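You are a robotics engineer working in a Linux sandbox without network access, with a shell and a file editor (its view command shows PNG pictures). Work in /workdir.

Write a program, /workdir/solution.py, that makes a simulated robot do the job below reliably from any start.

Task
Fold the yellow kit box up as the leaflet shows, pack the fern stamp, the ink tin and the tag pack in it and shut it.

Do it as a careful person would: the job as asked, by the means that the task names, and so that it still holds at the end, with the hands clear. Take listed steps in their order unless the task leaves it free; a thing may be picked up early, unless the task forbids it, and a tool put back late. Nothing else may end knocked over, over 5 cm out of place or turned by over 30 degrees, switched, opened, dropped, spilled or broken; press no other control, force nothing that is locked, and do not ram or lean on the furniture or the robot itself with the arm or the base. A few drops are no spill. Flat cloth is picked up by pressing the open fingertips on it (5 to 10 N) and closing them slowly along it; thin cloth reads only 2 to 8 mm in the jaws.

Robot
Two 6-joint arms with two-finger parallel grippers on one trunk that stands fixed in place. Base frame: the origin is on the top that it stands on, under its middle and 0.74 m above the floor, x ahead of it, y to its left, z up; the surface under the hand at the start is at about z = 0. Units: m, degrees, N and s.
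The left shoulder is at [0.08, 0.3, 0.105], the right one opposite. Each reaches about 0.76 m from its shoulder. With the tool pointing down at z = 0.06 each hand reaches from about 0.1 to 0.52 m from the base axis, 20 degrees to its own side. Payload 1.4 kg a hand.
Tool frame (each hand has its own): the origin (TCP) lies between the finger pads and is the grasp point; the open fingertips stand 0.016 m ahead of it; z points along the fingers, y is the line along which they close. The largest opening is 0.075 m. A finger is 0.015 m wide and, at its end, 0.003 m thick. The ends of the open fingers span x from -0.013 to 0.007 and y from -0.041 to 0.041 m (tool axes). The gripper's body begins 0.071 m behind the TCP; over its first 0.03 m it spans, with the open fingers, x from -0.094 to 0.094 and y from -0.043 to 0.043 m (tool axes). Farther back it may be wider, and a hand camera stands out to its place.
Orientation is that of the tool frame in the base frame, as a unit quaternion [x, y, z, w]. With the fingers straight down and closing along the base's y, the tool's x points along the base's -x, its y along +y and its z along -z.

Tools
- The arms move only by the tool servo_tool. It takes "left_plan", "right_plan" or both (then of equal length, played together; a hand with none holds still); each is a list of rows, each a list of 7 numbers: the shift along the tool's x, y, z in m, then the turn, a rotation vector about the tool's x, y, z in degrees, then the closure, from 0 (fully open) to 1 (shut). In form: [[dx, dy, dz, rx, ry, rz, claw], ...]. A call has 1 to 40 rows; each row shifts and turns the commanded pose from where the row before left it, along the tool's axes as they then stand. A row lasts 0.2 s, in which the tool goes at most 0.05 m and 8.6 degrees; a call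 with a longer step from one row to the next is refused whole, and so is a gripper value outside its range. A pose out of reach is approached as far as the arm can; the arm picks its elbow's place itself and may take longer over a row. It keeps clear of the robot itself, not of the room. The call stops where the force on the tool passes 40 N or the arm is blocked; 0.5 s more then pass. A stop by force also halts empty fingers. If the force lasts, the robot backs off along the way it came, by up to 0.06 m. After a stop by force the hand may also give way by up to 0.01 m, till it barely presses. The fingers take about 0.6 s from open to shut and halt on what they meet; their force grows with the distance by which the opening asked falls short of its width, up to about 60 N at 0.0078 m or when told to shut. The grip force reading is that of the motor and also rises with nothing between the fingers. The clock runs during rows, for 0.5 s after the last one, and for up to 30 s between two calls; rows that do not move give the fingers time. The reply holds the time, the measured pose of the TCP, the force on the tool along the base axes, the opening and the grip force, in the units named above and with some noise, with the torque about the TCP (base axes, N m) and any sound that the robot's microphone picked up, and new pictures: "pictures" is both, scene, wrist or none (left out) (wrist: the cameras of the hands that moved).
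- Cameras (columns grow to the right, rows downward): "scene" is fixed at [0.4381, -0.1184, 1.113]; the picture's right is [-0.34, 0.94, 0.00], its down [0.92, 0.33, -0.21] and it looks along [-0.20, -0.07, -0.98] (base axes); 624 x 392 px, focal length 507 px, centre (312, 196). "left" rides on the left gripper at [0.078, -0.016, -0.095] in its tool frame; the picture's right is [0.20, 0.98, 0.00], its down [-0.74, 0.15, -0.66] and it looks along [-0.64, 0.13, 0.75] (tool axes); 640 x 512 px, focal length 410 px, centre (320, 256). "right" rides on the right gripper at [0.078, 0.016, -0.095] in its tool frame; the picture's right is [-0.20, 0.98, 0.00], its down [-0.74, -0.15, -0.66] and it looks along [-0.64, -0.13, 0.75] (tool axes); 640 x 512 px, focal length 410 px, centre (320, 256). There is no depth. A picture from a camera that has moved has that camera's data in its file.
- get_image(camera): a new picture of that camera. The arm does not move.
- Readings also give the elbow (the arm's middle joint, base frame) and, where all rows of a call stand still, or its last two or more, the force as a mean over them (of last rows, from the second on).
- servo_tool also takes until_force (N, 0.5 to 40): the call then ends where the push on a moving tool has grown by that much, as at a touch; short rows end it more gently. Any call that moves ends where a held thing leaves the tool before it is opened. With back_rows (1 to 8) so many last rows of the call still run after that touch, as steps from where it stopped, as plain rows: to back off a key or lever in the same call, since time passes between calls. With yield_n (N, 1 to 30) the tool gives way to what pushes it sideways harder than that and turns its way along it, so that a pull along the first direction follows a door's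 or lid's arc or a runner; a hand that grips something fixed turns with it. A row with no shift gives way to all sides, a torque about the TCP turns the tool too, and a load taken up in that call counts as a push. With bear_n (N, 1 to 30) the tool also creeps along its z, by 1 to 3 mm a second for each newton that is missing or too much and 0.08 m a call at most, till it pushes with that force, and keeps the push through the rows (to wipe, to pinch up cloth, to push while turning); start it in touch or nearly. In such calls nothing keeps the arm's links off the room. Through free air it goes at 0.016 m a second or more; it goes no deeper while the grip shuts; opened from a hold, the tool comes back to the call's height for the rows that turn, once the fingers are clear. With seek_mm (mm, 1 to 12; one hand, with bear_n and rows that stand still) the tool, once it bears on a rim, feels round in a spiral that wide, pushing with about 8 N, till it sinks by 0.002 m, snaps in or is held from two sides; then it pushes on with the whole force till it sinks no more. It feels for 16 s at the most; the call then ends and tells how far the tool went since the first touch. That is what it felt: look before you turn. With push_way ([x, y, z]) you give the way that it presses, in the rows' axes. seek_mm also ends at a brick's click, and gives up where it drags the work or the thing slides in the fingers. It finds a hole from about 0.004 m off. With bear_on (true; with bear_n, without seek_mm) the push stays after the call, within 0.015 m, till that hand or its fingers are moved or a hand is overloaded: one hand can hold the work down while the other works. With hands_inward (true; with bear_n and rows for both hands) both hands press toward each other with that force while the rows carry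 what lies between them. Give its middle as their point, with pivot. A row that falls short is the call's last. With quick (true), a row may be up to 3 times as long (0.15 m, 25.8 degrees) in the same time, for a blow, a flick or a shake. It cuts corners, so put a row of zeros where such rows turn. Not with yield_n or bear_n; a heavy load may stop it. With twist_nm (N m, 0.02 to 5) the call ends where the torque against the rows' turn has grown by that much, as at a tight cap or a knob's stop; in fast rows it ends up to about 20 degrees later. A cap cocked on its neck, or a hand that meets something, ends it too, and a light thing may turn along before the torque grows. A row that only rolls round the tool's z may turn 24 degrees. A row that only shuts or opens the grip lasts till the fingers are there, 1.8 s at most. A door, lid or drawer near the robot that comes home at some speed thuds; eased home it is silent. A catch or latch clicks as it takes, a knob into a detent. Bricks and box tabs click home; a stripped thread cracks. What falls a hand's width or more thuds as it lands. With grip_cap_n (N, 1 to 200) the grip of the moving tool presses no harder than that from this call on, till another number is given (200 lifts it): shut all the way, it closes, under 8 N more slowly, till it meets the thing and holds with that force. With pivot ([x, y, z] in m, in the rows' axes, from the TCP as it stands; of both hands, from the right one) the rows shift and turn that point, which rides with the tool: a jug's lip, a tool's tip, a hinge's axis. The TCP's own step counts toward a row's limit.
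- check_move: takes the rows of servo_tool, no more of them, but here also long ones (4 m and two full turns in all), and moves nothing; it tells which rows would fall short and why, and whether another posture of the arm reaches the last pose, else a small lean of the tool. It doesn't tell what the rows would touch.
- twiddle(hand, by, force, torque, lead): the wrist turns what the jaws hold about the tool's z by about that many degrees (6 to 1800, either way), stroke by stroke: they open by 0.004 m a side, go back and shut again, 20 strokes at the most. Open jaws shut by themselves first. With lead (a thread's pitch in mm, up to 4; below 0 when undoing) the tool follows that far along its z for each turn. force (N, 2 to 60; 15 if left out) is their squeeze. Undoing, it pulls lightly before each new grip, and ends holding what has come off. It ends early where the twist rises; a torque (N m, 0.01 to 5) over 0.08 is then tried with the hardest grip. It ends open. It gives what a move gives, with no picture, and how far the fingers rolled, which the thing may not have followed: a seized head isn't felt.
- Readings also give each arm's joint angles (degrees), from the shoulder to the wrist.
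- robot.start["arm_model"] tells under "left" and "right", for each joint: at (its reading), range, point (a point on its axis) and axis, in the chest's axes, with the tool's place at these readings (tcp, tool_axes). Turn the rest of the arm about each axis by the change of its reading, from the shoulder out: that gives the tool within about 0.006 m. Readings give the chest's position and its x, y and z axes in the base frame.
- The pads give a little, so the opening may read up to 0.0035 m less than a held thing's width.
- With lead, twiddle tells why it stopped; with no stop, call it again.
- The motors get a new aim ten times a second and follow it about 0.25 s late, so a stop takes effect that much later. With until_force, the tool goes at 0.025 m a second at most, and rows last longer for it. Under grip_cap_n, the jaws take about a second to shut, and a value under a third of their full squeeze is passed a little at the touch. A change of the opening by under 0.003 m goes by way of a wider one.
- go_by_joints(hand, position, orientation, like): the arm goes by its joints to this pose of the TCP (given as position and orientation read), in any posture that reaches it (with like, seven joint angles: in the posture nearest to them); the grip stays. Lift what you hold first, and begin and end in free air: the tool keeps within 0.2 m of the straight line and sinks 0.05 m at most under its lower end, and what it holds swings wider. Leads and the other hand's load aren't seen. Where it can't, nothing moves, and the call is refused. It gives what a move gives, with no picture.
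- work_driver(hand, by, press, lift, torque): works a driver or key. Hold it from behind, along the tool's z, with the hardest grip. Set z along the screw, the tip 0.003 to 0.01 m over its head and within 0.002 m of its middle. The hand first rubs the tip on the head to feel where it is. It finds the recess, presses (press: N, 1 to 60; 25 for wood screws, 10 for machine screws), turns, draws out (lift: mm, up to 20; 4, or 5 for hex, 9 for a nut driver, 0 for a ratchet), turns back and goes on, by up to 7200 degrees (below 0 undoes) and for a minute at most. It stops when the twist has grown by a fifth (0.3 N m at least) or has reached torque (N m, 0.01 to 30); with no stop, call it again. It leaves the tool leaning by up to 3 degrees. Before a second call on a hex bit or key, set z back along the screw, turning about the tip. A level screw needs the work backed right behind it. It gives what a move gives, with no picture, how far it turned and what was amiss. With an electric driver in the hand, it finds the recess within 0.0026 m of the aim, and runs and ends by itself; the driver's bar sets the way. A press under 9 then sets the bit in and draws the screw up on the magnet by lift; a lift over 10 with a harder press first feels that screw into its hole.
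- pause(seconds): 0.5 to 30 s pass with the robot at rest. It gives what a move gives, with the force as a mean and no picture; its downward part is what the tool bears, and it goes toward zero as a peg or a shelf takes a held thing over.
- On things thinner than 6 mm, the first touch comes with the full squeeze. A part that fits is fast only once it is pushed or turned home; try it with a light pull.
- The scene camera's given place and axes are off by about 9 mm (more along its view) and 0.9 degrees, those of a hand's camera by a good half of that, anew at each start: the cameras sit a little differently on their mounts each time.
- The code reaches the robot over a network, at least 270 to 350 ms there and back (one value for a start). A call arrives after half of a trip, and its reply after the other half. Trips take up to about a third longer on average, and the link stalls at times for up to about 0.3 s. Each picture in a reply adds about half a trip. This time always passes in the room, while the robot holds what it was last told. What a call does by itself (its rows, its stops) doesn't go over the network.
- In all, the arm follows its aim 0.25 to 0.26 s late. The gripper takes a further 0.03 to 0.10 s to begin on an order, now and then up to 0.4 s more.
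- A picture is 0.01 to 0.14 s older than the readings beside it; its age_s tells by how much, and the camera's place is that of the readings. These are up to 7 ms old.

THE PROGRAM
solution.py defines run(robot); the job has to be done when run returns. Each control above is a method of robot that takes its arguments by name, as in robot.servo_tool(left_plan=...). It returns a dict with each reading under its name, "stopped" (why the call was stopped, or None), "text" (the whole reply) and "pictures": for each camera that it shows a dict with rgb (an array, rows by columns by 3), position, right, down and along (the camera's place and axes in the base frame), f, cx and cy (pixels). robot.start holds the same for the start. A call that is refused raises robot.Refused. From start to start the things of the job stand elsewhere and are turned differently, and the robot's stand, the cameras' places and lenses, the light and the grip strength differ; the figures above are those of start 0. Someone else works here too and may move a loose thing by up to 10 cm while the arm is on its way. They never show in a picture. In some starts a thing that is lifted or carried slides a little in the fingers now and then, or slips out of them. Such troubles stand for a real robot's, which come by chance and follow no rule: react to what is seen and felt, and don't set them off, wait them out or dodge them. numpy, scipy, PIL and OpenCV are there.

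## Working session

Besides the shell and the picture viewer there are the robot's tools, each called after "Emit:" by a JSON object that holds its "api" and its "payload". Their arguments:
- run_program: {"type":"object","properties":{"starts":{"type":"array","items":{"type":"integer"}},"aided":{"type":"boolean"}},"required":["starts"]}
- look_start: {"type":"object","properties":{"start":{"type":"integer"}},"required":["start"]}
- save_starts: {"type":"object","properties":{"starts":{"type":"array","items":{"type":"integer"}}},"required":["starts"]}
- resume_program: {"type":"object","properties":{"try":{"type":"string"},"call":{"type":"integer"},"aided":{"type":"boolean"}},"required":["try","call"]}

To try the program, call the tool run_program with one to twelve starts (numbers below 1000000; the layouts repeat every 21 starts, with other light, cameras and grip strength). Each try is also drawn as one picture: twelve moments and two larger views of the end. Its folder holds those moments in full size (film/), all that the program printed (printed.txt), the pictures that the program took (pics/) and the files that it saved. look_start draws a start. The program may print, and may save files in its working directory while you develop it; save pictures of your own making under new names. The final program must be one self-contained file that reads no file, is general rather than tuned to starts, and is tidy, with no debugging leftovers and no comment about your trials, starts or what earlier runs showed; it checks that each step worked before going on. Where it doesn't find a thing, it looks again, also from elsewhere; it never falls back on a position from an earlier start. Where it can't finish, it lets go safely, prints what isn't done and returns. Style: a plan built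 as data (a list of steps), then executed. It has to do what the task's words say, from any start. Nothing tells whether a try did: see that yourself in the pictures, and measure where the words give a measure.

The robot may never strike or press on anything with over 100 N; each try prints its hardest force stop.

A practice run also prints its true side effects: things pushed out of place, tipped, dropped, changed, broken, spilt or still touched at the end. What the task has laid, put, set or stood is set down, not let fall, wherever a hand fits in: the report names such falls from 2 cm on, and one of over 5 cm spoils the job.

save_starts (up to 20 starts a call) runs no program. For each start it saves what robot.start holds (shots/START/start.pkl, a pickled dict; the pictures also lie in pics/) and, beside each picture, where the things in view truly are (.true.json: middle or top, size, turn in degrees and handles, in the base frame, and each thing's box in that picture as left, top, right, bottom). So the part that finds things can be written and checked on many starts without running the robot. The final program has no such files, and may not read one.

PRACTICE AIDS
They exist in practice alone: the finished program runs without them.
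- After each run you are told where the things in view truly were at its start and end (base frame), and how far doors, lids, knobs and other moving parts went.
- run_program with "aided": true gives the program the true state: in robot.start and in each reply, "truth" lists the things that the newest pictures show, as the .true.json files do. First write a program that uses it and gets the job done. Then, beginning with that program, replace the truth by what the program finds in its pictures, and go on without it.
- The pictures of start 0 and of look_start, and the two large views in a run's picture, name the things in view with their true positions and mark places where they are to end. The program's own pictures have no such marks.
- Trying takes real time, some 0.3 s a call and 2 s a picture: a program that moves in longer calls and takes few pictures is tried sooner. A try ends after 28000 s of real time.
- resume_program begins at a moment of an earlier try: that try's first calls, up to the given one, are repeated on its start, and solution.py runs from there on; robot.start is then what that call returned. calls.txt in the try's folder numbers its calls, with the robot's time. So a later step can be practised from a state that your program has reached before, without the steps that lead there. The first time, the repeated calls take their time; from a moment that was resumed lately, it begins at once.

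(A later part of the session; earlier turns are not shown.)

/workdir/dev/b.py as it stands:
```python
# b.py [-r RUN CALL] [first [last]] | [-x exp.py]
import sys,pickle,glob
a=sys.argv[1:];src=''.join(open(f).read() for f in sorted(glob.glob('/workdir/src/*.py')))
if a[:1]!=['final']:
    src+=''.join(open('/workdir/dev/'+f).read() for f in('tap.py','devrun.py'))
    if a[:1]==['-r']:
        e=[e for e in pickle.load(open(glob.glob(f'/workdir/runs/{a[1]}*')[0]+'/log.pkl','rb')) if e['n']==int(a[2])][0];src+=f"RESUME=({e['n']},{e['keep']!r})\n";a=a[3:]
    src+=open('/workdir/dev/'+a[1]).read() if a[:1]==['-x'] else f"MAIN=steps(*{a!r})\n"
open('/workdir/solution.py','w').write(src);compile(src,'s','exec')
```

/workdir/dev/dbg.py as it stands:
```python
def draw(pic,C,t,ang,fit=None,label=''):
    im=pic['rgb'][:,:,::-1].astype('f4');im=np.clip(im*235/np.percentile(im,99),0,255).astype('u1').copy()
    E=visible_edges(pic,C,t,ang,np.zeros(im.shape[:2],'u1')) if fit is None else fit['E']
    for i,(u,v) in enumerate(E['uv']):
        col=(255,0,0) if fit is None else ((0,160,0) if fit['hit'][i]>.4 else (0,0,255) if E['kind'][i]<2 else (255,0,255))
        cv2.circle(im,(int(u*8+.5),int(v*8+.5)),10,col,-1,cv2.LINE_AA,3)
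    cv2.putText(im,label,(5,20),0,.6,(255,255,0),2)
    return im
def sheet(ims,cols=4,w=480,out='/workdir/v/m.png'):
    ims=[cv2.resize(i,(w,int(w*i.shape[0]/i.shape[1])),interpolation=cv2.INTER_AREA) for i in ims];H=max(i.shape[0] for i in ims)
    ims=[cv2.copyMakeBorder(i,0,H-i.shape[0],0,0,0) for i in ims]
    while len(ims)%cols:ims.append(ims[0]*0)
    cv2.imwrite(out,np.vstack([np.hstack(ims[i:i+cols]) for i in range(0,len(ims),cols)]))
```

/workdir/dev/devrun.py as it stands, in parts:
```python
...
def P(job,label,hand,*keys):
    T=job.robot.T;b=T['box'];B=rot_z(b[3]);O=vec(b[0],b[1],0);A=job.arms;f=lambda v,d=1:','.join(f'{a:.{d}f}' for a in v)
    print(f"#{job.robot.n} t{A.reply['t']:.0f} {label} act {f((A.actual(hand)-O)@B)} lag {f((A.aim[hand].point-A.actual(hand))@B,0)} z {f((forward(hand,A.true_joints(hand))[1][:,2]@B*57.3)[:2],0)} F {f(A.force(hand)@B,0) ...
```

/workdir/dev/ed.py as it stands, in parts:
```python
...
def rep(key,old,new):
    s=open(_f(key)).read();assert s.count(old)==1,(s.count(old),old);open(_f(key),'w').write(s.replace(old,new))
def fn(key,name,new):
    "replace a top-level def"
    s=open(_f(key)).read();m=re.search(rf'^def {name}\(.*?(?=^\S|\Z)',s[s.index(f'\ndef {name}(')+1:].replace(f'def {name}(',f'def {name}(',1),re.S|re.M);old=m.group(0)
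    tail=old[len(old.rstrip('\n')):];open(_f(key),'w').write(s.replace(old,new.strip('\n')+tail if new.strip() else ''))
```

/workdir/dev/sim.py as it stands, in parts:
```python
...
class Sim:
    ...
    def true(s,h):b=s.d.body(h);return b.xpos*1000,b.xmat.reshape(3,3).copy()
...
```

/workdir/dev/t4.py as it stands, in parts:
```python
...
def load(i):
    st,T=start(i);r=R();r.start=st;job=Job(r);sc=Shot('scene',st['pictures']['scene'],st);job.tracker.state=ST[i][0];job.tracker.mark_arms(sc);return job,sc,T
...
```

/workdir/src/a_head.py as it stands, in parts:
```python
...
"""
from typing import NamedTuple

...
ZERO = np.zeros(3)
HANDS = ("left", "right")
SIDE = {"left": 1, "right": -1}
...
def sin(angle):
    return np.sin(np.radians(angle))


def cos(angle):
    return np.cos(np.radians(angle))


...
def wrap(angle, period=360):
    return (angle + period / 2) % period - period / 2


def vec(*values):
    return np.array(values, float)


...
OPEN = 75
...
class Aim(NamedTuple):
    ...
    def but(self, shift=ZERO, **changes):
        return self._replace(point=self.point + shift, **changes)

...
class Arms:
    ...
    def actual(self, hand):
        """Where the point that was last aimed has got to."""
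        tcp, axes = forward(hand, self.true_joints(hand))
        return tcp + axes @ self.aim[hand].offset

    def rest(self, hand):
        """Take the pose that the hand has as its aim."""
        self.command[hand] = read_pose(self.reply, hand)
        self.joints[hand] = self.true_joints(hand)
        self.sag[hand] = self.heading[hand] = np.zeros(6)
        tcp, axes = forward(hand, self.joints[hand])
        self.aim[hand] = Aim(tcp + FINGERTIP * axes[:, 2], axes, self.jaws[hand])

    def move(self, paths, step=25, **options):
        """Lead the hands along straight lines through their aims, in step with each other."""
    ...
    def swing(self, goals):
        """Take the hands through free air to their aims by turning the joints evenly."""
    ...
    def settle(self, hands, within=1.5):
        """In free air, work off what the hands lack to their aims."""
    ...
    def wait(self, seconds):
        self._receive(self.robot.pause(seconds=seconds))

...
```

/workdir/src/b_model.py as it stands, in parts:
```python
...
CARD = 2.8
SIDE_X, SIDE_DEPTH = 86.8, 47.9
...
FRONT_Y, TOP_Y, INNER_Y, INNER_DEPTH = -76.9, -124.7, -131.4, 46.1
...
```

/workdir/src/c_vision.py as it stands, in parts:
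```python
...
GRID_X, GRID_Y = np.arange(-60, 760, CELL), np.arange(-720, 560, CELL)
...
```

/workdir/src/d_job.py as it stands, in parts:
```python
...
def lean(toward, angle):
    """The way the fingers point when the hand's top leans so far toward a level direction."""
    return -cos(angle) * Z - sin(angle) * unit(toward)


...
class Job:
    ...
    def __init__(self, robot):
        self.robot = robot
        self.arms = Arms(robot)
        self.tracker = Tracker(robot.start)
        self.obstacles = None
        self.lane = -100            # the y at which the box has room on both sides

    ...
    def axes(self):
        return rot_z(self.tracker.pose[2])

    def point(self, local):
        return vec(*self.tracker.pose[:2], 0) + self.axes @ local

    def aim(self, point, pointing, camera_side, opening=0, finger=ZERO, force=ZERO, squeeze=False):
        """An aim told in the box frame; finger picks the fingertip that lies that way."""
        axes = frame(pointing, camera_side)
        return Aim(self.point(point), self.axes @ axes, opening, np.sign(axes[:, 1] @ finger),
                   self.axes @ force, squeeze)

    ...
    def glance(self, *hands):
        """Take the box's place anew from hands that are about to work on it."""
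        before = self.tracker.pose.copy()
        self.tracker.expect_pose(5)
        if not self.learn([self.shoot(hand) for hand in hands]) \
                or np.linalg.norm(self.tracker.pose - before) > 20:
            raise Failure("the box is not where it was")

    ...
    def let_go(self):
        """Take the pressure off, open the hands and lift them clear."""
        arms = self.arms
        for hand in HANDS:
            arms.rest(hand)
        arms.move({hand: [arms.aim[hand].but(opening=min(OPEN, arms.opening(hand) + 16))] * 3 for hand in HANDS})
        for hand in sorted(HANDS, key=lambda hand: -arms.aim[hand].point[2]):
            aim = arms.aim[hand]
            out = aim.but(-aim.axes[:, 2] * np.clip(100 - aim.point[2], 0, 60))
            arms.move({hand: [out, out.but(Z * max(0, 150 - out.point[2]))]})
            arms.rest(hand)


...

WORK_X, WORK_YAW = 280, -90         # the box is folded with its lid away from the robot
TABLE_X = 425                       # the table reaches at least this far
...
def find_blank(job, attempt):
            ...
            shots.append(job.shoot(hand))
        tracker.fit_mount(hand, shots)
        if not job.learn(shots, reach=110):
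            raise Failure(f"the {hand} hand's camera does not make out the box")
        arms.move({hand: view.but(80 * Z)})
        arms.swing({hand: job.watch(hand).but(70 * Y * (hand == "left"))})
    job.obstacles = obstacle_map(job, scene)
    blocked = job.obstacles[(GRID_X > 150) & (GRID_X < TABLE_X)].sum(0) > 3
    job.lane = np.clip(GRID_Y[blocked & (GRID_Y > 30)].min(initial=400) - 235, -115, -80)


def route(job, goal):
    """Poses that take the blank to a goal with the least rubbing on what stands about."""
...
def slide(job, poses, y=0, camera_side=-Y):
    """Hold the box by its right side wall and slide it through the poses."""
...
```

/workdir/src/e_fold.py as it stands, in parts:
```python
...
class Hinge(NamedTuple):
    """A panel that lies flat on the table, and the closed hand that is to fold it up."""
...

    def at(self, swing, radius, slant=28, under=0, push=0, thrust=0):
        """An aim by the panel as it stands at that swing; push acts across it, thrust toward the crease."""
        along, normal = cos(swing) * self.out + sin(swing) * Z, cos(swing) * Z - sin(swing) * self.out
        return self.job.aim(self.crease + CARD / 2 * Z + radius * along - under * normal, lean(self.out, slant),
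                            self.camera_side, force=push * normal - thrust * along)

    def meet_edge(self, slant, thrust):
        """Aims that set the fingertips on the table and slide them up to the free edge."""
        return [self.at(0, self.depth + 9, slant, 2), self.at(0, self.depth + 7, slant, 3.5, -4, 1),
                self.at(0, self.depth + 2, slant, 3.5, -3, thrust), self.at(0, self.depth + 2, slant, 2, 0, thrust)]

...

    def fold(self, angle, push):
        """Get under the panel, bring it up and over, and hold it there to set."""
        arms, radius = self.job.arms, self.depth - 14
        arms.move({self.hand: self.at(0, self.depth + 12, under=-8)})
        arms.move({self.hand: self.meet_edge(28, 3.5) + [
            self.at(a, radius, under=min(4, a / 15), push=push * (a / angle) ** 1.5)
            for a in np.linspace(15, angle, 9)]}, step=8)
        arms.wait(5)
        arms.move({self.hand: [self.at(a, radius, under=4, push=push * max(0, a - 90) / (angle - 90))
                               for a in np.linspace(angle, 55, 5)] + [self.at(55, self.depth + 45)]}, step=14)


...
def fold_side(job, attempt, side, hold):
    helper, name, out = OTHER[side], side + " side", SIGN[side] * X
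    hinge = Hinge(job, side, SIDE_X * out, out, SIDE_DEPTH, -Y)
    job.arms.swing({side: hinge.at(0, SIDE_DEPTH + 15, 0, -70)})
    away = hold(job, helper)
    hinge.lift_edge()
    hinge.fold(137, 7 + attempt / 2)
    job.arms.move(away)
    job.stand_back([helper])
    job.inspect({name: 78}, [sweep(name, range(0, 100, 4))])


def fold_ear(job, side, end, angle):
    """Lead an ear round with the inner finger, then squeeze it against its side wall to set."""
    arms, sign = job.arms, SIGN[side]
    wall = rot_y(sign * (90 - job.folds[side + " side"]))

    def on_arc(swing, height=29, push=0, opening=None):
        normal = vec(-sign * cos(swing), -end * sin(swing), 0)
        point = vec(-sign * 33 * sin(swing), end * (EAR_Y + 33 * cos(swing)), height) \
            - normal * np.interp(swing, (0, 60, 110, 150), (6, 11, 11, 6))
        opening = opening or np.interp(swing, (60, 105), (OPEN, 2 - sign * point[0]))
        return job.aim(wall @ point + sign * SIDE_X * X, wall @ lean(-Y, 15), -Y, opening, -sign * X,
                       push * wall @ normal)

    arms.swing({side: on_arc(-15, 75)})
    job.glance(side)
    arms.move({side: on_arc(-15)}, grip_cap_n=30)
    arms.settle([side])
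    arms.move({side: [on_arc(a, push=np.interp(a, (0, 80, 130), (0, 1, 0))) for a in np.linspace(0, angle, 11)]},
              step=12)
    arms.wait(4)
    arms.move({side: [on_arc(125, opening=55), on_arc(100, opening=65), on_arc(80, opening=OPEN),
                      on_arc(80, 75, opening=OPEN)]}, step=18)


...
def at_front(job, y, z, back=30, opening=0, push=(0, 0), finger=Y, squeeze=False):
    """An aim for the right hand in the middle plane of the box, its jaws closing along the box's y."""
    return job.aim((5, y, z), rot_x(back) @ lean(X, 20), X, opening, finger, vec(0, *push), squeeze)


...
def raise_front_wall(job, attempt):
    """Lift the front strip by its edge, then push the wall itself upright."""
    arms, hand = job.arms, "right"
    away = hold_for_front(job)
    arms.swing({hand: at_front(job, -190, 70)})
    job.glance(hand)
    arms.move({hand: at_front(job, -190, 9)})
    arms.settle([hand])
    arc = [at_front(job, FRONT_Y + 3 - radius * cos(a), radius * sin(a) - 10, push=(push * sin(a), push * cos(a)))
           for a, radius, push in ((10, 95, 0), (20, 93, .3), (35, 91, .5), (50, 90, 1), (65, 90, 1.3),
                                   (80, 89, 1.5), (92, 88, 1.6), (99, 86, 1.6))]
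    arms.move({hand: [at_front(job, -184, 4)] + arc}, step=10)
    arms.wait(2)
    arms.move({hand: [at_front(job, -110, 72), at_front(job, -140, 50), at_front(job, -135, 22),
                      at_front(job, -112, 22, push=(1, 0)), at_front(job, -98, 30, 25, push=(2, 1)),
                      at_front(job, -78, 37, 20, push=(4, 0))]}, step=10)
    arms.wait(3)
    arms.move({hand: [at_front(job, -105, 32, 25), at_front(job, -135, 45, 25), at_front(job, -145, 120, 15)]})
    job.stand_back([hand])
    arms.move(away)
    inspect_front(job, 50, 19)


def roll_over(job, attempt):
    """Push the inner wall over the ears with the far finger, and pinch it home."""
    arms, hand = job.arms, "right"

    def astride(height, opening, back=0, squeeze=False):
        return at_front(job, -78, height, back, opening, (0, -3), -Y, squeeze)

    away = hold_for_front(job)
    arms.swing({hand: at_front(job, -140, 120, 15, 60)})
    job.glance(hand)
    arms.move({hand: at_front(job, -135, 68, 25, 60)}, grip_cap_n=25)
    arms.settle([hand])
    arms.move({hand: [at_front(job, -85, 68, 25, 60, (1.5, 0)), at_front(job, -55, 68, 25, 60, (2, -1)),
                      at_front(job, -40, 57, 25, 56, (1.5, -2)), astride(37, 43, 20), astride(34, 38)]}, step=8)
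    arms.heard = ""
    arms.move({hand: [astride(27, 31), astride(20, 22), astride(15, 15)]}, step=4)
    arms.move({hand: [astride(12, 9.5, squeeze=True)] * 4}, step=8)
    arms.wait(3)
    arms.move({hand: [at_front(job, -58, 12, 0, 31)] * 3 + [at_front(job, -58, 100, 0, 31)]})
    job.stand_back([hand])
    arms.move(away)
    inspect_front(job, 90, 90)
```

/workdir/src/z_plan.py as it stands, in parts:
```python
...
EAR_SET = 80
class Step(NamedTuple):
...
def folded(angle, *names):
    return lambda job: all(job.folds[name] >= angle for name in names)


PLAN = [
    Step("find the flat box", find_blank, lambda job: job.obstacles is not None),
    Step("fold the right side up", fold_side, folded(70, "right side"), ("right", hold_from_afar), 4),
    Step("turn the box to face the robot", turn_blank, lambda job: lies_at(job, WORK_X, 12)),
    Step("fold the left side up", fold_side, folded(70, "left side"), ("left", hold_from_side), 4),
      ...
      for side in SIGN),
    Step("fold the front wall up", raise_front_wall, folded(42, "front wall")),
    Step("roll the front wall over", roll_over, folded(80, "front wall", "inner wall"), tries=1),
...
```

```bash
cd /workdir; rm dev/e8.py; cat > dev/e10.py <<'E'
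def MAIN(job):
    job.robot.quiet=True;A=job.arms;h='right'
    H=Hinge(job,h,SIDE_X*X,X,SIDE_DEPTH,-Y);d=H.depth
    for s0,k,F,w in((8,0,3,60),(8,0,6,60),(20,0,6,30),(45,0,6,20),(0,.6,4.5,0),(0,.6,7,0)):
        W=lambda a:a.but(opening=w,finger=np.sign(a.axes[:,1]@job.axes@X))
        A.move({h:[W(H.at(0,d+9,s0,-25)),W(H.at(0,d+9,s0,-9))]})
        A.move({h:[W(a) for a in H.meet_edge(s0,F)]},step=8);P(job,f'== {s0,k,F,w}',h,'RS');o=''
        if job.robot.T['RS']>3:break
        for a in np.arange(4,34,3):
            A.move({h:W(H.at(a,d+2,s0-a*k,1,a/25,F))},step=8);p=(A.actual(h)-job.point(ZERO))@job.axes;r=job.robot.T['RS']
            o+=f' [{p[0]-48*cos(r)-SIDE_X:.1f},{p[2]-48*sin(r):.1f} {r:.1f}]'
            if r<a/3 and a>5:break
        print(o);A.move({h:W(H.at(25,d+22,max(0,s0)))})
E
python3 dev/b.py -r 034_start15 32 -x e10.py
```

```text
(no output)
```

Emit:
{"api": "resume_program", "payload": {"try": "034_start15", "call": 32, "aided": true}}

```text
start 15: the program ran to its end; ended at 93 s after 20 calls; force stops 0; side effects: kit box is still touched; kit box right side is still touched; picture: runs/037_start15/film.png
truly, at the start (base frame, m): yellow kit box middle [0.24, -0.214, 0.002], turned 23.0 degrees; fern stamp middle [0.382, -0.492, 0.015], turned 89.0 degrees; yellow kit box inside top [0.239, -0.212, 0.003], turned 23.0 degrees; ink tin middle [0.294, -0.49, 0.015], turned 89.0 degrees; tag pack middle [0.206, -0.488, 0.015], turned 89.0 degrees; folded teal t-shirt middle [0.075, -0.675, 0.031], turned 91.0 degrees; orange t-shirt middle [0.325, -0.644, 0.032], its own corners (two of the hem, then the upper outer ends) [[0.293, -0.622, 0.001], [0.293, -0.642, 0.003], [0.341, -0.734, 0.001], [0.261, -0.582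, 0.006]], the middle of its top edge [0.436, -0.61, 0.004], 21% lying open; folded teal t-shirt middle [0.065, -0.679, 0.01], turned 89.0 degrees; yellow t-shirt middle [0.3, 0.184, 0.032], its own corners (two of the hem, then the upper outer ends) [[0.332, 0.162, 0.001], [0.332, 0.182, 0.003], [0.284, 0.274, 0.001], [0.364, 0.122, 0.006]], the middle of its top edge [0.189, 0.15, 0.004], 21% lying open; goods board middle [0.294, -0.49, 0.003], turned 89.0 degrees; baren knob middle [0.205, -0.83, 0.017], turned -90.0 degrees; yellow kit box left front ear middle [0.178, -0.351, 0.002], turned to -0.0 degrees (shut 90.0, open 0.0); yellow kit box inner wall middle [0.3, -0.357, 0.002], turned to 0.0 degrees (shut 90.0, open 0.0); baren cover middle [0.175, -0.935, 0.011], turned 90.0 degrees; yellow kit box wall top middle [0.29, -0.332, 0.002], turned to -0.0 degrees (shut 90.0, open 0.0); yellow kit box right lid wing middle [0.255, 0.009, 0.002], turned to 0.0 degrees (shut 90.0, open 0.0)
truly, at the end (base frame, m): yellow kit box middle [0.239, -0.215, 0.002], turned 23.0 degrees; fern stamp middle [0.382, -0.492, 0.015], turned 89.0 degrees; yellow kit box inside top [0.239, -0.214, 0.003], turned 23.0 degrees; ink tin middle [0.294, -0.49, 0.015], turned 89.0 degrees; tag pack middle [0.206, -0.488, 0.015], turned 89.0 degrees; yellow kit box right side middle [0.341, -0.173, 0.004], turned to 6.4 degrees (shut 90.0, open 0.0); yellow kit box back wall middle [0.201, -0.122, 0.002], turned to 0.1 degrees (shut 90.0, open 0.0); yellow kit box left back ear middle [0.099, -0.165, 0.002], turned to 0.1 degrees (shut 90.0, open 0.0); yellow kit box left side middle [0.137, -0.258, 0.002], turned to 0.1 degrees (shut 90.0, open 0.0); yellow kit box right back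 ear middle [0.303, -0.08, 0.004], turned to 0.1 degrees (shut 90.0, open 0.0); yellow kit box right front ear middle [0.381, -0.267, 0.004], turned to -0.0 degrees (shut 90.0, open 0.0); yellow kit box lid middle [0.164, -0.034, 0.002], turned to -0.1 degrees (shut 90.0, open 0.0); yellow kit box front wall middle [0.278, -0.308, 0.002], turned to -0.0 degrees (shut 90.0, open 0.0); yellow kit box left lid wing middle [0.07, -0.07, 0.002], turned to 0.0 degrees (shut 90.0, open 0.0); yellow kit box left front ear middle [0.177, -0.352, 0.002], turned to -0.0 degrees (shut 90.0, open 0.0); yellow kit box wall top middle [0.289, -0.334, 0.002], turned to -0.0 degrees (shut 90.0, open 0.0)
truly, parts that move: yellow kit box left front ear turns from 90 (shut) to 0 (open) degrees: -0 at the start, -0 to -0 on the way, -0 at the end; yellow kit box inner wall turns from 90 (shut) to 0 (open) degrees: 0 at the start, 0 to 0 on the way, -0 at the end; yellow kit box wall top turns from 90 (shut) to 0 (open) degrees: -0 at the start, -0 to -0 on the way, -0 at the end; yellow kit box right lid wing turns from 90 (shut) to 0 (open) degrees: 0 at the start, 0 to 0 on the way, -0 at the end; yellow kit box right side turns from 90 (shut) to 0 (open) degrees: 0 at the start, 0 to 23.6 on the way, 6.4 at the end; yellow kit box back wall turns from 90 (shut) to 0 (open) degrees: 0.1 at the start, 0.1 to 0.1 on the way, 0.1 at the end; yellow kit box left back ear turns from 90 (shut) to 0 (open) degrees: 0.1 at the start, 0.1 to 0.1 on the way, 0.1 at the end; yellow kit box left side turns from 90 (shut) to 0 (open) degrees: 0.1 at the start, 0.1 to 0.1 on the way, 0.1 at the end
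```

```bash
cd /workdir; cat runs/037*/out.txt
```

```text
#34 t68 == (8, 0, 3, 60) act 131.5,-1.0,0.7 lag 4,3,-1 z -9,-0 F 3,1,-1 w60.6 g1 box 240,-215,23 RS=0.1
 [-2.7,1.8 1.2] [-16.8,5.5 1.2]
#39 t76 == (8, 0, 6, 60) act 130.2,-0.4,0.1 lag 6,2,-1 z -9,-0 F 5,0,-1 w60.7 g2 box 240,-215,23 RS=1.2
 [-4.0,-0.5 3.0] [-3.8,-0.8 4.5] [-4.1,-1.0 6.4] [-3.9,-0.5 7.9] [-3.8,-0.7 9.8] [-3.9,-0.8 12.7] [-4.1,-0.6 14.3] [-4.1,-0.5 16.2] [-4.2,-0.7 21.6] [-4.1,-0.5 23.6]
#52 t93 == (20, 0, 6, 30) act 129.6,-0.6,2.5 lag 7,2,-3 z -21,-0 F 3,-1,-1 w29.8 g2 box 239,-215,23 RS=6.3
== @52 end t=92.8
```

```bash
cd /workdir; cat dev/ed.py; python3 - <<'E'
exec(open('dev/ed.py').read())
s=open('src/e_fold.py').read()
a=s.index('    def at(self, swing');b=s.index('    def fold(self')
s=s[:a]+'''    def at(self, swing, radius, slant=28, under=0, push=0, thrust=0, opening=0):
        """An aim by the panel as it stands at that swing; push acts across it, thrust toward the crease."""
        along, normal = cos(swing) * self.out + sin(swing) * Z, cos(swing) * Z - sin(swing) * self.out
        return self.job.aim(self.crease + CARD / 2 * Z + radius * along - under * normal, lean(self.out, slant),
                            self.camera_side, opening, self.out, push * normal - thrust * along)

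    def meet_edge(self, slant, thrust, opening=0):
        """Aims that set the outer fingertip on the table and slide it up to the free edge."""
        stages = [(9, 2, 0, 0), (6, 3.5, -3, 1)] + [(0, 3.5, -2, thrust)] * 3 + [(0, 2.5, 0, thrust)]
        return [self.at(0, self.depth + gap, slant, *rest, opening) for gap, *rest in stages]

    def lift_edge(self, thrust=6):
        """Rub the cut edge up with a pad, so that it stays high enough to get under."""
        arms, hand, depth = self.job.arms, self.hand, self.depth
        hover = self.at(0, depth + 9, 8, -65, opening=50)
        arms.swing({hand: hover})
        for extra in (0, .5, 1, 1.5):
            self.job.glance(hand)
            arms.move({hand: hover.but(-56 * Z)})
            arms.settle([hand])
            arms.move({hand: self.meet_edge(8, thrust + extra, 50) + [
                self.at(a, depth, 8, 1, a / 25, thrust + extra, 50) for a in np.linspace(8, 36, 4)]}, step=8)
            arms.wait(2)
            slipped = (arms.aim[hand].point - arms.actual(hand)) @ self.job.axes @ self.out > 16
            arms.move({hand: [self.at(30, depth + gap, 8, opening=50) for gap in (4, 22)]}, step=14)
            if not slipped:
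                return
            arms.move({hand: hover})

'''+s[b:]
s=s.replace("job.arms.swing({side: hinge.at(0, SIDE_DEPTH + 15, 0, -70)})","job.arms.swing({side: hinge.at(0, SIDE_DEPTH + 15, 8, -70)})")
open('src/e_fold.py','w').write(s)
E
cat dev/cl.py dev/t.py dev/rep.py
```

```text
# helpers for editing the sources
import re,glob
def _f(key):return glob.glob(f'/workdir/src/{key}_*.py')[0]
def rep(key,old,new):
    s=open(_f(key)).read();assert s.count(old)==1,(s.count(old),old);open(_f(key),'w').write(s.replace(old,new))
def fn(key,name,new):
    "replace a top-level def"
    s=open(_f(key)).read();m=re.search(rf'^def {name}\(.*?(?=^\S|\Z)',s[s.index(f'\ndef {name}(')+1:].replace(f'def {name}(',f'def {name}(',1),re.S|re.M);old=m.group(0)
    tail=old[len(old.rstrip('\n')):];open(_f(key),'w').write(s.replace(old,new.strip('\n')+tail if new.strip() else ''))
exec(open('/workdir/dev/rep.py').read())
import mujoco,json
TAG=None
S=SM.Sim(6,err=0);J=Job(S)
LAY=[(lambda t:(t['centre'][0]*1000,t['centre'][1]*1000,t['yaw']))({t['name']:t for t in json.load(open(f'/workdir/shots/{i}/pics/000_scene.true.json'))['things']}['yellow kit box']) for i in range(21)]
G={k:[i for i,n in enumerate(S.gname) if n.startswith(k) and n[1:] in('upper','fore','wrist','body','motor','rod','cam','fingtip','fingroot')] for k in 'lr'};G['m']=[i for i,n in enumerate(S.gname) if n=='mast']
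def put(h,a):
    q=a.but(force=ZERO).joints(h);S.d.qpos[S.qa[h]]=np.radians(q-SM.Q0);S.d.qpos[S.fa[h]]=a.opening/2000;mujoco.mj_kinematics(S.m,S.d);return q
_k=np.arange(3000)+.5;_z=1-2*_k/3000;DIRS=np.vstack([np.c_[np.sqrt(1-_z*_z)*np.cos(2.39996*_k),np.sqrt(1-_z*_z)*np.sin(2.39996*_k),_z],[(cos(a),sin(a),0) for a in range(0,360,5)]])
VS=[np.unique(np.vstack([f[1] for f in fs]).round(2),axis=0) for fs in S.faces]
def dist(A,B):
    pr=lambda i:(VS[i]@S.d.geom_xmat[i].reshape(3,3).T+S.d.geom_xpos[i]*1000)@DIRS.T
    hi={a:pr(a).max(0) for a in A};lo={b:pr(b).min(0) for b in B};return min((round((lo[b]-hi[a]).max()),S.gname[a],S.gname[b]) for a in A for b in B)
def clear(l,r):
    put('left',l);put('right',r);return dist(G['l'],G['r']),dist(G['l']+G['r'],G['m'])
exec(open('/workdir/dev/rep.py').read())
first,_,last=sys.argv[1].rpartition(':')
for a in sys.argv[2:]:
    TAG='s'+a;print('#### start',a);j=again(first,last) if first else fresh(int(a),last,edge=480)
import sys;sys.path.insert(0,"/workdir/dev")
import os;os.environ['OMP_NUM_THREADS']=os.environ['OPENBLAS_NUM_THREADS']='1'
import sim as SM,glob,pickle,sys
exec(open('/workdir/dev/ld.py').read())
for _f in sorted(glob.glob('/workdir/src/[d-z]_*.py'))+['/workdir/dev/tap.py','/workdir/dev/devrun.py']:exec(compile(open(_f).read(),_f,'exec'))
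cv2.setNumThreads(1)
TAG='a'
def HOOK(job,step):
    if TAG:S=job.robot.robot;rows=S.rows;S.rows=[];S.film=[];pickle.dump((S,job.robot.n,_snap(job)),open(f'/tmp/cp_{TAG}_{step.name}.pkl','wb'));S.rows=rows
def fresh(start,last=None,quiet=False,**k):return run(SM.Sim(start,**k),main=steps('',last),out=None,quiet=quiet)
def again(first,last=None,quiet=False,main=None,tag=None):
    S,n,blob=pickle.load(open(glob.glob(f'/tmp/cp_{tag or TAG}_*{first}*')[0],'rb'));S.start=S.reply();S.t0=S.t
    return run(S,(n,blob),main or steps(first,last),out=None,quiet=quiet)
```

```bash
cd /workdir; python3 - <<'E'
exec(open('dev/ed.py').read())
rep('e','''    arms.swing({hand: at_front(job, -190, 70)})
    job.glance(hand)
    arms.move({hand: at_front(job, -190, 9)})
''','''    Hinge(job, hand, TOP_Y * Y, -Y, TOP_Y - INNER_Y + INNER_DEPTH, X).lift_edge()
    arms.move({hand: at_front(job, -190, 9)})
''')
rep('e','''    arms.move({hand: [at_front(job, -184, 4)] + arc}, step=10)''','''    arms.move({hand: [at_front(job, -184, -1, push=(1, -2)), at_front(job, -174, -1, push=(2, -1))] + arc}, step=10)''')
rep('d','''        for hand in sorted(HANDS, key=lambda hand: -arms.aim[hand].point[2]):
            aim = arms.aim[hand]
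            out = aim.but(-aim.axes[:, 2] * np.clip(100 - aim.point[2], 0, 60))
            arms.move({hand: [out, out.but(Z * max(0, 150 - out.point[2]))]})
            arms.rest(hand)
''','''        for hand in 2 * sorted(HANDS, key=lambda hand: -arms.aim[hand].point[2]):
            aim = arms.aim[hand]
            out = aim.but(-aim.axes[:, 2] * np.clip(100 - aim.point[2], 0, 60))
            rise = max(0, 150 - out.point[2])
            with suppress(Failure):     # the other hand may be in the way until it is lifted
                arms.move({hand: [out, out.but(rise * (Z + .5 * SIDE[hand] * Y))]})
            arms.rest(hand)
''')
rep('a','from typing import','from contextlib import suppress\nfrom typing import')
E
timeout 560 python3 dev/t.py 'roll' 15 2>&1 | grep -v see1 | cut -c1-150 | tail -50; python3 dev/b.py '' 'roll'
```

```text
#72 fold t149 lF-4,9,5 w-0  LBE=-4 LFE=-3 LS=131 t-shirt=300,189,0,0,0  
#73 fold t155  LS=132  
#74 fold t158 lF0,-2,-2 w-0  LBE=0 LFE=0 LS=77  
   @81 see3 0.91 -0.7,-1.5,-0.1 LS~77
== @81 fold the left ears in
#89 fold_ear t181 lF-7,1,4 w18  LFE=141 LS=87  
#90 fold_ear t186  LFE=152 LS=80  
#91 fold_ear t188 lF-1,-1,-3 w75  LFE=85 LS=77  
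#98 fold_ear t198 lF9,-4,1 w15  LBE=133 LS=84  
#99 fold_ear t203  LBE=137  
#100 fold_ear t205 lF-1,-1,-2 w75  LBE=77 LS=77  
   @107 see3 0.88 -0.8,-1.6,-0.2 LS~77 LFE~85 LBE~78
#117 fold_ear t230 lF8,-3,2 w14  LBE=155  
#118 fold_ear t235  LBE=158  
#119 fold_ear t237 lF-1,0,-2 w75  LBE=93  
   @126 see3 0.87 -0.9,-1.9,-0.2 LS~77 LBE~94
== @126 fold the right ears in
#131 fold_ear t254 rF4,2,3 w75  {'rcam-mount!': 89} 
#133 fold_ear t255 rF-1,-6,3 w75  {'rcam-mount!': 70} 
#135 fold_ear t260 rF-9,2,3 w19  RFE=149 RS=86  
#136 fold_ear t265  RFE=154 RS=76  
#137 fold_ear t267 rF0,6,-2 w75  RFE=87 {'rcam-mount!': 33} 
#143 fold_ear t276 rF9,1,2 w15  RBE=133 RS=82  
#144 fold_ear t281  RBE=135  
#145 fold_ear t283 rF-2,2,-3 w75  RBE=76 RS=76  
   @152 see3 0.84 -0.7,-1.4,-0.1 RS~76 RFE~87 RBE~77
#161 fold_ear t307 rF7,3,1 w14  RBE=154 RS=79  
#163 fold_ear t314 rF0,3,-3 w75  RBE=91 RS=76  
   @170 see3 0.85 -0.7,-1.3,-0.1 RS~76 RBE~91
== @170 fold the front wall up
#175 lift_edge t332 rF1,0,2 w50  {'rcam-mount!': 42} 
#178 lift_edge t338 rF-6,0,0 w50  IW=22 WT=20  
#179 lift_edge t341  IW=23  
#180 lift_edge t342 rF3,0,-3 w50  IW=7 WT=6 {'rcam-mount!': 10} 
#181 raise_front_wall t344 rF0,4,1 w-0  {'rcam-mount!': 42} 
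#182 raise_front_wall t349 rF-5,0,3 w-0  FW=68 IW=35 WT=41  
#184 raise_front_wall t357 rF-9,-2,-1 w-0  FW=92 IW=17 LFE=95 RFE=95 WT=19 {'rcam-mount!': 49} 
#186 raise_front_wall t362 rF-3,-3,-3 w-0  FW=50 LFE=85 RFE=87 {'rcam-mount!': 45} 
#187 stand_back t365 rF1,3,-2 w-0  {'rcam-mount!': 70} 
   @193 see3 0.83 -0.8,-1.3,-0.1 FW~50 IW~18
== @193 roll the front wall over
#198 roll_over t381 rF3,-1,2 w60  {'rcam-mount!': 75} 
#200 roll_over t383 rF3,-1,3 w60  {'rcam-mount!': 54} 
#201 roll_over t388 rF-6,-1,1 w39  FW=91 IW=57 LFE=94 LS=86 RFE=94 RS=86 WT=64  
#202 roll_over t391 rF5,0,6 w18  IW=83 LFE=90 LS=89 RFE=90 RS=89 WT=82  
#203 roll_over t392 rF4,0,9 w9  IW=107 WT=73  
#205 roll_over t398 rF2,-1,-2 w31  IW=102 WT=77  
#206 stand_back t401 rF0,3,-3 w-0  {'rcam-mount!': 35} 
   @212 see3 0.66 -0.4,-4.4,0.2 FW~89 IW~89 LS~77(88) LFE~85(90) RS~76(88)
== @212 end t=406.7
```

```bash
cd /workdir; grep -n "mount\|shirt\|edge" dev/sim.py | cut -c1-260; wc dev/sim.py; python3 - <<'E'
import json
for i in range(21):
    T={t['name']:t for t in json.load(open(f'/workdir/shots/{i}/pics/000_scene.true.json'))['things']}
    s=T.get('yellow t-shirt');b=T.get('goods board');print(i,[round(a*1000) for a in s['centre'][:2]],b and [round(a*1000) for a in b['centre'][:2]],end='; ')
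print(s.get('size'))
E
```

```text
13:    def __init__(s,start,seed=None,box=None,err=1,muf=.85,mut=.45,kc=.9,edge=None):
49:        bd=T.get('goods board',dict(centre=[.35,-.32],yaw=90));sh=np.array(T['yellow t-shirt']['centre'][:2])*1000 if 'yellow t-shirt' in T else np.array([300,284.])
53:        s.edge=edge or rng.choice([435,470,515]);things=''
58:        things+=f'<body name="yellow t-shirt" pos="{S([*sh,0])}"><joint type="slide" axis="1 0 0" frictionloss="1.2"/><joint type="slide" axis="0 1 0" frictionloss="1.2"/>'+mesh(prism([(-110,-35),(-40,-80),(90,-80),(115,0),(70,80),(-10,95),(-100,75)],1,25)+
59:        fixed=bx('table',-400,s.edge,-1100,620,-30,0,'rgba=".72 .64 .52 1"')+bx('floor',-2000,3000,-3000,3000,-800,-740,'rgba=".5 .36 .26 1"')+mesh(prism(ring(50),4,25)+prism(ring(35),25,70),'mast','rgba=".2 .2 .2 1"')+mesh(prism(ring(20),0,800),'mast','rgb
60:        for d in(1,-1):fixed+=bx('mount',24,92,200*d,370*d,7,20,'rgba=".2 .2 .2 1"')+mesh(prism(ring(42,60,300*d),0,60),'mount','rgba=".2 .2 .2 1" contype="8" conaffinity="1"').replace('contype="8" conaffinity="1"','contype="0" conaffinity="1"')
72:        s.mount={h:(MOUNT[h][0]@turn(rng.normal(size=3)*.25*err),MOUNT[h][1]+rng.normal(size=3)*4*err) for h in HANDS}
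87:        s.step(.3);s.t=0;s.p0={n:d.body(n).xpos.copy() for n in('goods board','yellow t-shirt')};s.start=s.reply(['scene',*HANDS])
132:        P,R=s.true(c);C,t=s.mount[c];rgb=s.render(C@R.T,P+R@t,410,640,512);P,R=fk(c,s.q(c));C=MOUNT[c][0]@R.T
159:                    if dd<100 and c[2]<220:s.touch[h[0]+nm+'-mount!']=max(s.touch.get(h[0]+nm+'-mount!',0),110-dd)
180:            if n in('table','floor','mount','shirt','board'):continue
  185   857 17226 dev/sim.py
0 [300, 184] [278, -484]; 1 [250, 234] [240, -422]; 2 [250, 234] [237, -429]; 3 [250, 234] [250, -433]; 4 [250, 234] [269, -416]; 5 [300, 334] [351, -322]; 6 [300, 184] [249, -465]; 7 [300, 234] [290, -390]; 8 [250, 234] [258, -424]; 9 [300, 184] [217, -455]; 10 [300, 284] [314, -389]; 11 [250, 234] [239, -437]; 12 [250, 234] [283, -436]; 13 [250, 234] [247, -435]; 14 [250, 234] [261, -438]; 15 [300, 184] [294, -490]; 16 [250, 234] [215, -436]; 17 [250, 234] [218, -433]; 18 [250, 234] [251, -435]; 19 [300, 184] [276, -482]; 20 [250, 234] [251, -438]; None
```

```bash
cd /workdir; python3 - <<'E'
exec(open('dev/ed.py').read())
rep('d','WORK_X, WORK_YAW = 280, -90 ','WORK_X, WORK_YAW = 285, -105')
rep('d','- 235, -115, -80)','- 235, -115, -50)')
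E
sed -n 150,165p dev/sim.py | cut -c1-220; for s in 15 5; do (timeout 560 python3 dev/t.py 'roll' $s > /tmp/o$s 2>&1 &) ; done; sleep 100; while pgrep -f dev/t.py >/dev/null; do sleep 3; done; grep -h "{\|end\|NOT\|:\|shirt\|board" /tmp/o15 /tmp/o5 | cut -c1-150
```

```text
        for h,p in P.items():
            if len(p)!=n or n>40 or any(np.linalg.norm(r[:3])>.05 or np.linalg.norm(r[3:6])>8.6 or not 0<=r[6]<=1 for r in p):raise s.Refused('bad rows')
            if grip_cap_n:s.m.actuator_forcerange[12+HANDS.index(h),0]=-min(45,grip_cap_n)
        for k in range(n):
            to={}
            for h,p in P.items():
                a,R=s.cmd[h];s.cmd[h]=(a+R@np.array(p[k][:3])*1000,R@turn(p[k][3:6]));to[h],mg=ik(h,*s.cmd[h]);s.w[h]=75*(1-p[k][6])
                for nm,pt in(('cam',(98,-16*SIDE[h],-105)),('fin',(-94,0,-70))):
                    c=s.cmd[h][0]+s.cmd[h][1]@pt;dd=np.hypot(c[0]-60,c[1]-300*SIDE[h])
                    if dd<100 and c[2]<220:s.touch[h[0]+nm+'-mount!']=max(s.touch.get(h[0]+nm+'-mount!',0),110-dd)
                if mg<-.01:print('!! OUT OF REACH',h,to[h]);to[h]=np.clip(to[h],*LIM.T)
            s.step(.2,to);s.rows.append((s.t,s.d.qpos.copy()))
        s.step(.26);r=s.reply({'both':['scene',*P],'scene':['scene'],'wrist':list(P)}.get(pictures,[]));s.step(.16);s.t+=.24;return r
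    def get_image(s,camera):s.step(.4);return s.reply([camera])
    def pause(s,seconds):s.step(seconds+.3);return s.reply()
    def strip(s,t0,t1,n=12,cols=4,**k):
#61 hold_down t128 rF-1,-2,3 w60  {'rcam-mount!': 38} 
#79 stand_back t167 rF0,3,-3 w-0  {'rcam-mount!': 18} 
#85 hold_down t173 rF1,-2,2 w60  {'rcam-mount!': 36} 
#91 fold_ear t180 lF0,2,2 w75  t-shirt=302,188,0,0,0  
#107 stand_back t216 lF4,-2,3 w-0 rF0,4,-2 w-0  {'rcam-mount!': 19} 
#112 hold_down t220 rF0,-2,3 w60  {'rcam-mount!': 36} 
#126 stand_back t248 lF4,-3,4 w-0 rF0,3,-2 w-0  {'rcam-mount!': 19} 
#135 fold_ear t259 rF0,7,3 w75  {'rcam-mount!': 60} 
#165 raise_front_wall t317 rF48,6,15 w-0  {'mast-rwrist': 42} 
#169 raise_front_wall t326 rF-2,6,2 w-0  {'rcam-mount!': 18} 
#171 raise_front_wall t333 rF-1,2,-4 w-0  RFE=91 {'rcam-mount!': 23, 'mast-rwrist': 12} 
#173 raise_front_wall t339 rF-2,1,-3 w-0  RFE=88 {'rcam-mount!': 22} 
#174 stand_back t341 rF0,4,-2 w-0  {'rcam-mount!': 46} 
#218 raise_front_wall t412 rF44,-1,19 w-0  {'mast-rwrist': 39} 
#222 raise_front_wall t421 rF-2,5,2 w-0  {'mast-rwrist': 81, 'rcam-mount!': 16} 
#224 raise_front_wall t428 rF-1,2,-3 w-0  RFE=91 {'rcam-mount!': 22, 'mast-rwrist': 10} 
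#226 raise_front_wall t434 rF-2,0,-2 w-0  RFE=88 {'rcam-mount!': 21} 
#227 stand_back t437 rF-1,5,-3 w-0  {'rcam-mount!': 45} 
#270 raise_front_wall t507 rF45,-1,20 w-0  {'mast-rwrist': 39} 
#274 raise_front_wall t516 rF-2,6,2 w-0  {'mast-rwrist': 84, 'rcam-mount!': 16} 
#276 raise_front_wall t523 rF-2,2,-3 w-0  {'rcam-mount!': 21, 'mast-rwrist': 10} 
#278 raise_front_wall t529 rF-2,0,-2 w-0  {'rcam-mount!': 21} 
#279 stand_back t531 rF-1,3,-2 w-0  {'rcam-mount!': 45} 
NOT DONE fold the front wall up
== @285 end t=537.9
#61 hold_down t114 rF-1,1,2 w60  {'rcam-mount!': 14} 
#78 stand_back t152 rF2,-1,-2 w-0  {'rcam-mount!': 14} 
#84 hold_down t158 rF0,1,2 w60  {'rcam-mount!': 13} 
#106 stand_back t201 lF5,-1,3 w-0 rF2,-2,-2 w-0  {'rcam-mount!': 13} 
#111 hold_down t206 rF-1,1,1 w60  {'rcam-mount!': 12} 
#125 stand_back t233 lF5,-1,4 w-0 rF3,-2,-2 w-0  {'rcam-mount!': 13} 
#163 raise_front_wall t301 rF36,27,18 w-0  {'mast-rfore': 66} 
#167 raise_front_wall t310 rF-1,3,1 w-0  {'mast-rfore': 88} 
#169 raise_front_wall t317 rF-1,1,-3 w-0  {'mast-rfore': 40} 
#214 raise_front_wall t394 rF34,19,24 w-0  {'mast-rfore': 61} 
#218 raise_front_wall t402 rF-1,4,0 w-0  {'mast-rfore': 90} 
#220 raise_front_wall t410 rF-1,0,-2 w-0  {'mast-rfore': 77} 
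#266 raise_front_wall t488 rF34,18,24 w-0  {'mast-rfore': 60} 
#272 raise_front_wall t504 rF-1,0,-2 w-0  {'mast-rfore': 72} 
NOT DONE fold the front wall up
== @281 end t=518.0
```

```bash
cd /workdir; python3 - <<'E'
exec(open('dev/ed.py').read())
rep('d','WORK_X, WORK_YAW = 285, -105        # the box is folded with its lid away from the robot','WORK = vec(320, -62, -90)           # the box is folded with its lid away from the robot')
rep('d','''    job.lane = np.clip(GRID_Y[blocked & (GRID_Y > 30)].min(initial=400) - 235, -115, -50)''','''    job.room_to_left = GRID_Y[blocked & (GRID_Y > 30)].min(initial=400)''')
rep('d','''        self.lane = -100            # the y at which the box has room on both sides''','''        self.room_to_left = 0       # the table is free up to this y''')
fn('d','lies_at','''
def fitted(job, goal, room):
    """A pose moved to the right as far as it takes to have that much room on its left."""
    return vec(goal[0], np.clip(job.room_to_left - room, goal[1] - 55, goal[1]), goal[2])


def lies_at(job, goal, room):
    error = wrap(job.tracker.pose - fitted(job, goal, room), vec(9000, 9000, 360))
    return (np.abs(error) < (14, 12, 4)).all()
''')
fn('d','turn_blank','''
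def place_box(job, attempt, goal, room):
    slide(job, route(job, fitted(job, goal, room)))
''')
s=open('src/z_plan.py').read()
a=s.index('PLAN = [');b=s.index('    Step("fold the front wall up"')
s=s[:a]+'''def placing(name, goal, room):
    return Step(name, place_box, lambda job: lies_at(job, goal, room), (goal, room))


def folding_ears(side):
    return Step(f"fold the {side} ears in", fold_ears, folded(EAR_SET, side + " front ear", side + " back ear"), (side,))


PLAN = [
    Step("find the flat box", find_blank, lambda job: job.obstacles is not None),
    Step("fold the right side up", fold_side, folded(70, "right side"), ("right", hold_from_afar), 4),
    placing("turn the box to face the robot", WORK, 235),
    Step("fold the left side up", fold_side, folded(70, "left side"), ("left", hold_from_side), 4),
    folding_ears("left"),
    placing("make room for the right hand", WORK, 0),
    folding_ears("right"),
'''+s[b:]
open('src/z_plan.py','w').write(s)
E
cat > t2 <<'E'
#!/bin/bash
# t2 STEPS start start: replica runs side by side, problems only
cd /workdir; st=$1; shift; for s in "$@"; do timeout 570 python3 dev/t.py "$st" $s > /tmp/o$s 2>&1 & done; wait
for s in "$@"; do grep -h "{\|end\|NOT\|:\|shirt\|board\|###\|!!" /tmp/o$s | cut -c1-150 | head -${N:-14}; done
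E
chmod +x t2; ./t2 roll 15 5
```

```text
#### start 15
#74 fold t146 lF5,-3,0 w-0  t-shirt=300,186,0,0,0  
#75 fold t152 lF-4,9,4 w-0  LBE=-2 LFE=-2 LS=129 t-shirt=300,189,0,0,0  
#146 fold_ear t276 rF4,3,3 w75  {'rcam-mount!': 30} 
#148 fold_ear t278 rF-1,-4,2 w75  {'rcam-mount!': 15} 
#198 raise_front_wall t368 rF21,16,1 w-0  {'mast-rwrist': 14} 
#199 settle t369 rF32,12,3 w-0  {'rcam-mount!': 12} 
#202 raise_front_wall t377 rF-3,-3,-1 w-0  IW=10 WT=7 {'mast-rwrist': 43} 
#207 stand_back t393 rF0,2,-3 w-0  {'rcam-mount!': 20} 
#248 raise_front_wall t459 rF17,14,1 w-0  {'mast-rwrist': 26} 
#249 settle t460 rF30,19,5 w-0  {'rcam-mount!': 10} 
#250 settle t461 rF30,11,5 w-0  {'mast-rwrist': 54} 
#252 raise_front_wall t468 rF-6,-4,2 w-0  box=324,-57,1,-91,0 FW=52 IW=48 LFE=88 RFE=89 WT=58 {'mast-rwrist': 63} 
#257 stand_back t484 rF0,2,-2 w-0  {'rcam-mount!': 20} 
#### start 5
#135 fold_ear t247 rF2,2,1 w75  {'rcam-mount!': 23} 
#137 fold_ear t248 rF-1,-3,2 w75  {'rcam-mount!': 12} 
#181 raise_front_wall t333 rF26,20,0 w-0  {'mast-rwrist': 26} 
#182 settle t334 rF37,14,4 w-0  {'mast-rwrist': 63, 'rcam-mount!': 18} 
#190 stand_back t358 rF0,2,-2 w-0  {'rcam-mount!': 22} 
#231 raise_front_wall t424 rF21,16,3 w-0  FW=0 IW=15 WT=15 {'mast-rwrist': 32} 
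#232 settle t425 rF33,24,5 w-0  {'rcam-mount!': 14} 
#233 settle t426 rF34,24,6 w-0  {'mast-rwrist': 51} 
#235 raise_front_wall t433 rF-4,-3,2 w-0  FW=60 IW=44 WT=55 {'mast-rwrist': 44} 
#240 stand_back t449 rF-1,2,-2 w-0  {'rcam-mount!': 22} 
#279 raise_front_wall t514 rF21,16,2 w-0  {'mast-rwrist': 32} 
#280 settle t515 rF34,24,5 w-0  {'rcam-mount!': 13} 
#288 stand_back t539 rF-1,2,-2 w-0  {'rcam-mount!': 22} 
```

```bash
cd /workdir; python3 - <<'E'
exec(open('dev/ed.py').read())
rep('e','np.interp(swing, (60, 105), (OPEN, 2 - sign * point[0]))','np.interp(swing, (0, 50, 105), (26, 62, 2 - sign * point[0]))')
rep('e','at_front(job, -190, 9)})','at_front(job, -190, 9, 12)})')
rep('e','''    arc = [at_front(job, FRONT_Y + 3 - radius * cos(a), radius * sin(a) - 10, push=(push * sin(a), push * cos(a)))
           for a, radius, push in ((10, 95, 0), (20, 93, .3), (35, 91, .5),''','''    arc = [at_front(job, FRONT_Y + 3 - radius * cos(a), radius * sin(a) - 10, min(30, 10 + a / 3),
                    push=(push * sin(a) + max(0, 2 - a / 25), push * cos(a)))
           for a, radius, push in ((10, 97, 0), (20, 94, .3), (35, 91, .5),''')
rep('e','[at_front(job, -184, -1, push=(1, -2)), at_front(job, -174, -1, push=(2, -1))] + arc}, step=10)','[at_front(job, y, -1, 12, push=(2, -1)) for y in (-184, -177)] + arc}, step=10)')
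rep('e','at_front(job, -140, 50), at_front(job, -135, 22),','at_front(job, -140, 50, 24), at_front(job, -135, 22, 24),')
rep('e','at_front(job, -145, 120, 15)]','at_front(job, -140, 145, 12)]')
E
./t2 'right ears:roll' 15 5; grep -v see1 /tmp/o5 | cut -c1-120 | tail -22
```

```text
#### start 15
#146 fold_ear t276 rF2,3,3 w26  {'rcam-mount!': 21} 
#201 raise_front_wall t382 rF-8,-4,-2 w-0  FW=91 IW=15 LFE=94 RFE=94 WT=18 {'IW-rfingroot': 3} 
#215 roll_over t406 rF2,-1,2 w60  {'rcam-mount!': 16} 
NOT DONE roll the front wall over
== @229 end t=431.8
#### start 5
#135 fold_ear t247 rF3,3,1 w26  {'rcam-mount!': 13} 
#200 roll_over t373 rF1,-2,2 w60  {'rcam-mount!': 15} 
NOT DONE roll the front wall over
== @216 end t=400.6
   @153 see3 0.84 -0.3,-0.6,-0.1 RS~77 RFE~87 RBE~77
#161 fold_ear t297 rF5,2,2 w14  RBE=155 RS=80  
#163 fold_ear t304 rF-1,0,-2 w75  RBE=91 RS=77  
   @170 see3 0.84 -0.1,-0.6,0.0 RS~77 RBE~91
== @170 fold the front wall up
#178 lift_edge t328 rF-5,0,2 w50  IW=23 WT=22  
#179 lift_edge t330  IW=26  
#180 lift_edge t332 rF1,0,-2 w50  IW=8 WT=7  
#184 raise_front_wall t341 rF-5,-2,1 w-0  FW=73 IW=34 WT=41  
#185 raise_front_wall t343  FW=75 IW=33  
#186 raise_front_wall t348 rF-7,-2,0 w-0  FW=92 IW=16 LFE=94 RFE=94 WT=19  
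#188 raise_front_wall t354 rF-3,-1,-2 w-0  FW=50 LFE=85 RFE=87  
   @195 see3 0.82 -0.2,-0.6,-0.0 FW~51 IW~18
== @195 roll the front wall over
#200 roll_over t373 rF1,-2,2 w60  {'rcam-mount!': 15} 
#205 roll_over t382 rF-4,-2,1 w39  FW=91 IW=55 LFE=95 LS=86 RFE=95 RS=86 WT=62  
#206 roll_over t385 rF0,-2,4 w18  FW=89 IW=84 LFE=90 LS=88 RFE=90 RS=88 WT=81  
#207 roll_over t386 rF3,2,7 w9  IW=108 WT=72  
#209 roll_over t392 rF0,-1,-1 w31  box=318,-51,1,-90,0 FW=51 IW=62 LFE=85 LS=77 RFE=87 RS=77 WT=40  
   @216 see3 0.86 0.1,-0.6,0.0 FW~51 IW~50
NOT DONE roll the front wall over
== @216 end t=400.6
```

```bash
cd /workdir; python3 - <<'E'
exec(open('dev/ed.py').read())
rep('e','arms.swing({hand: at_front(job, -140, 120, 15, 60)})','arms.swing({hand: at_front(job, -135, 145, 12, 60)})')
rep('e','arms.swing({side: on_arc(-15, 75)})','arms.swing({side: on_arc(-15, 85)})')
rep('e','wall @ lean(-Y, 15)','wall @ lean(-Y, 12 + 3 * end)')
E
python3 dev/b.py '' 'roll'
```

```text
(no output)
```

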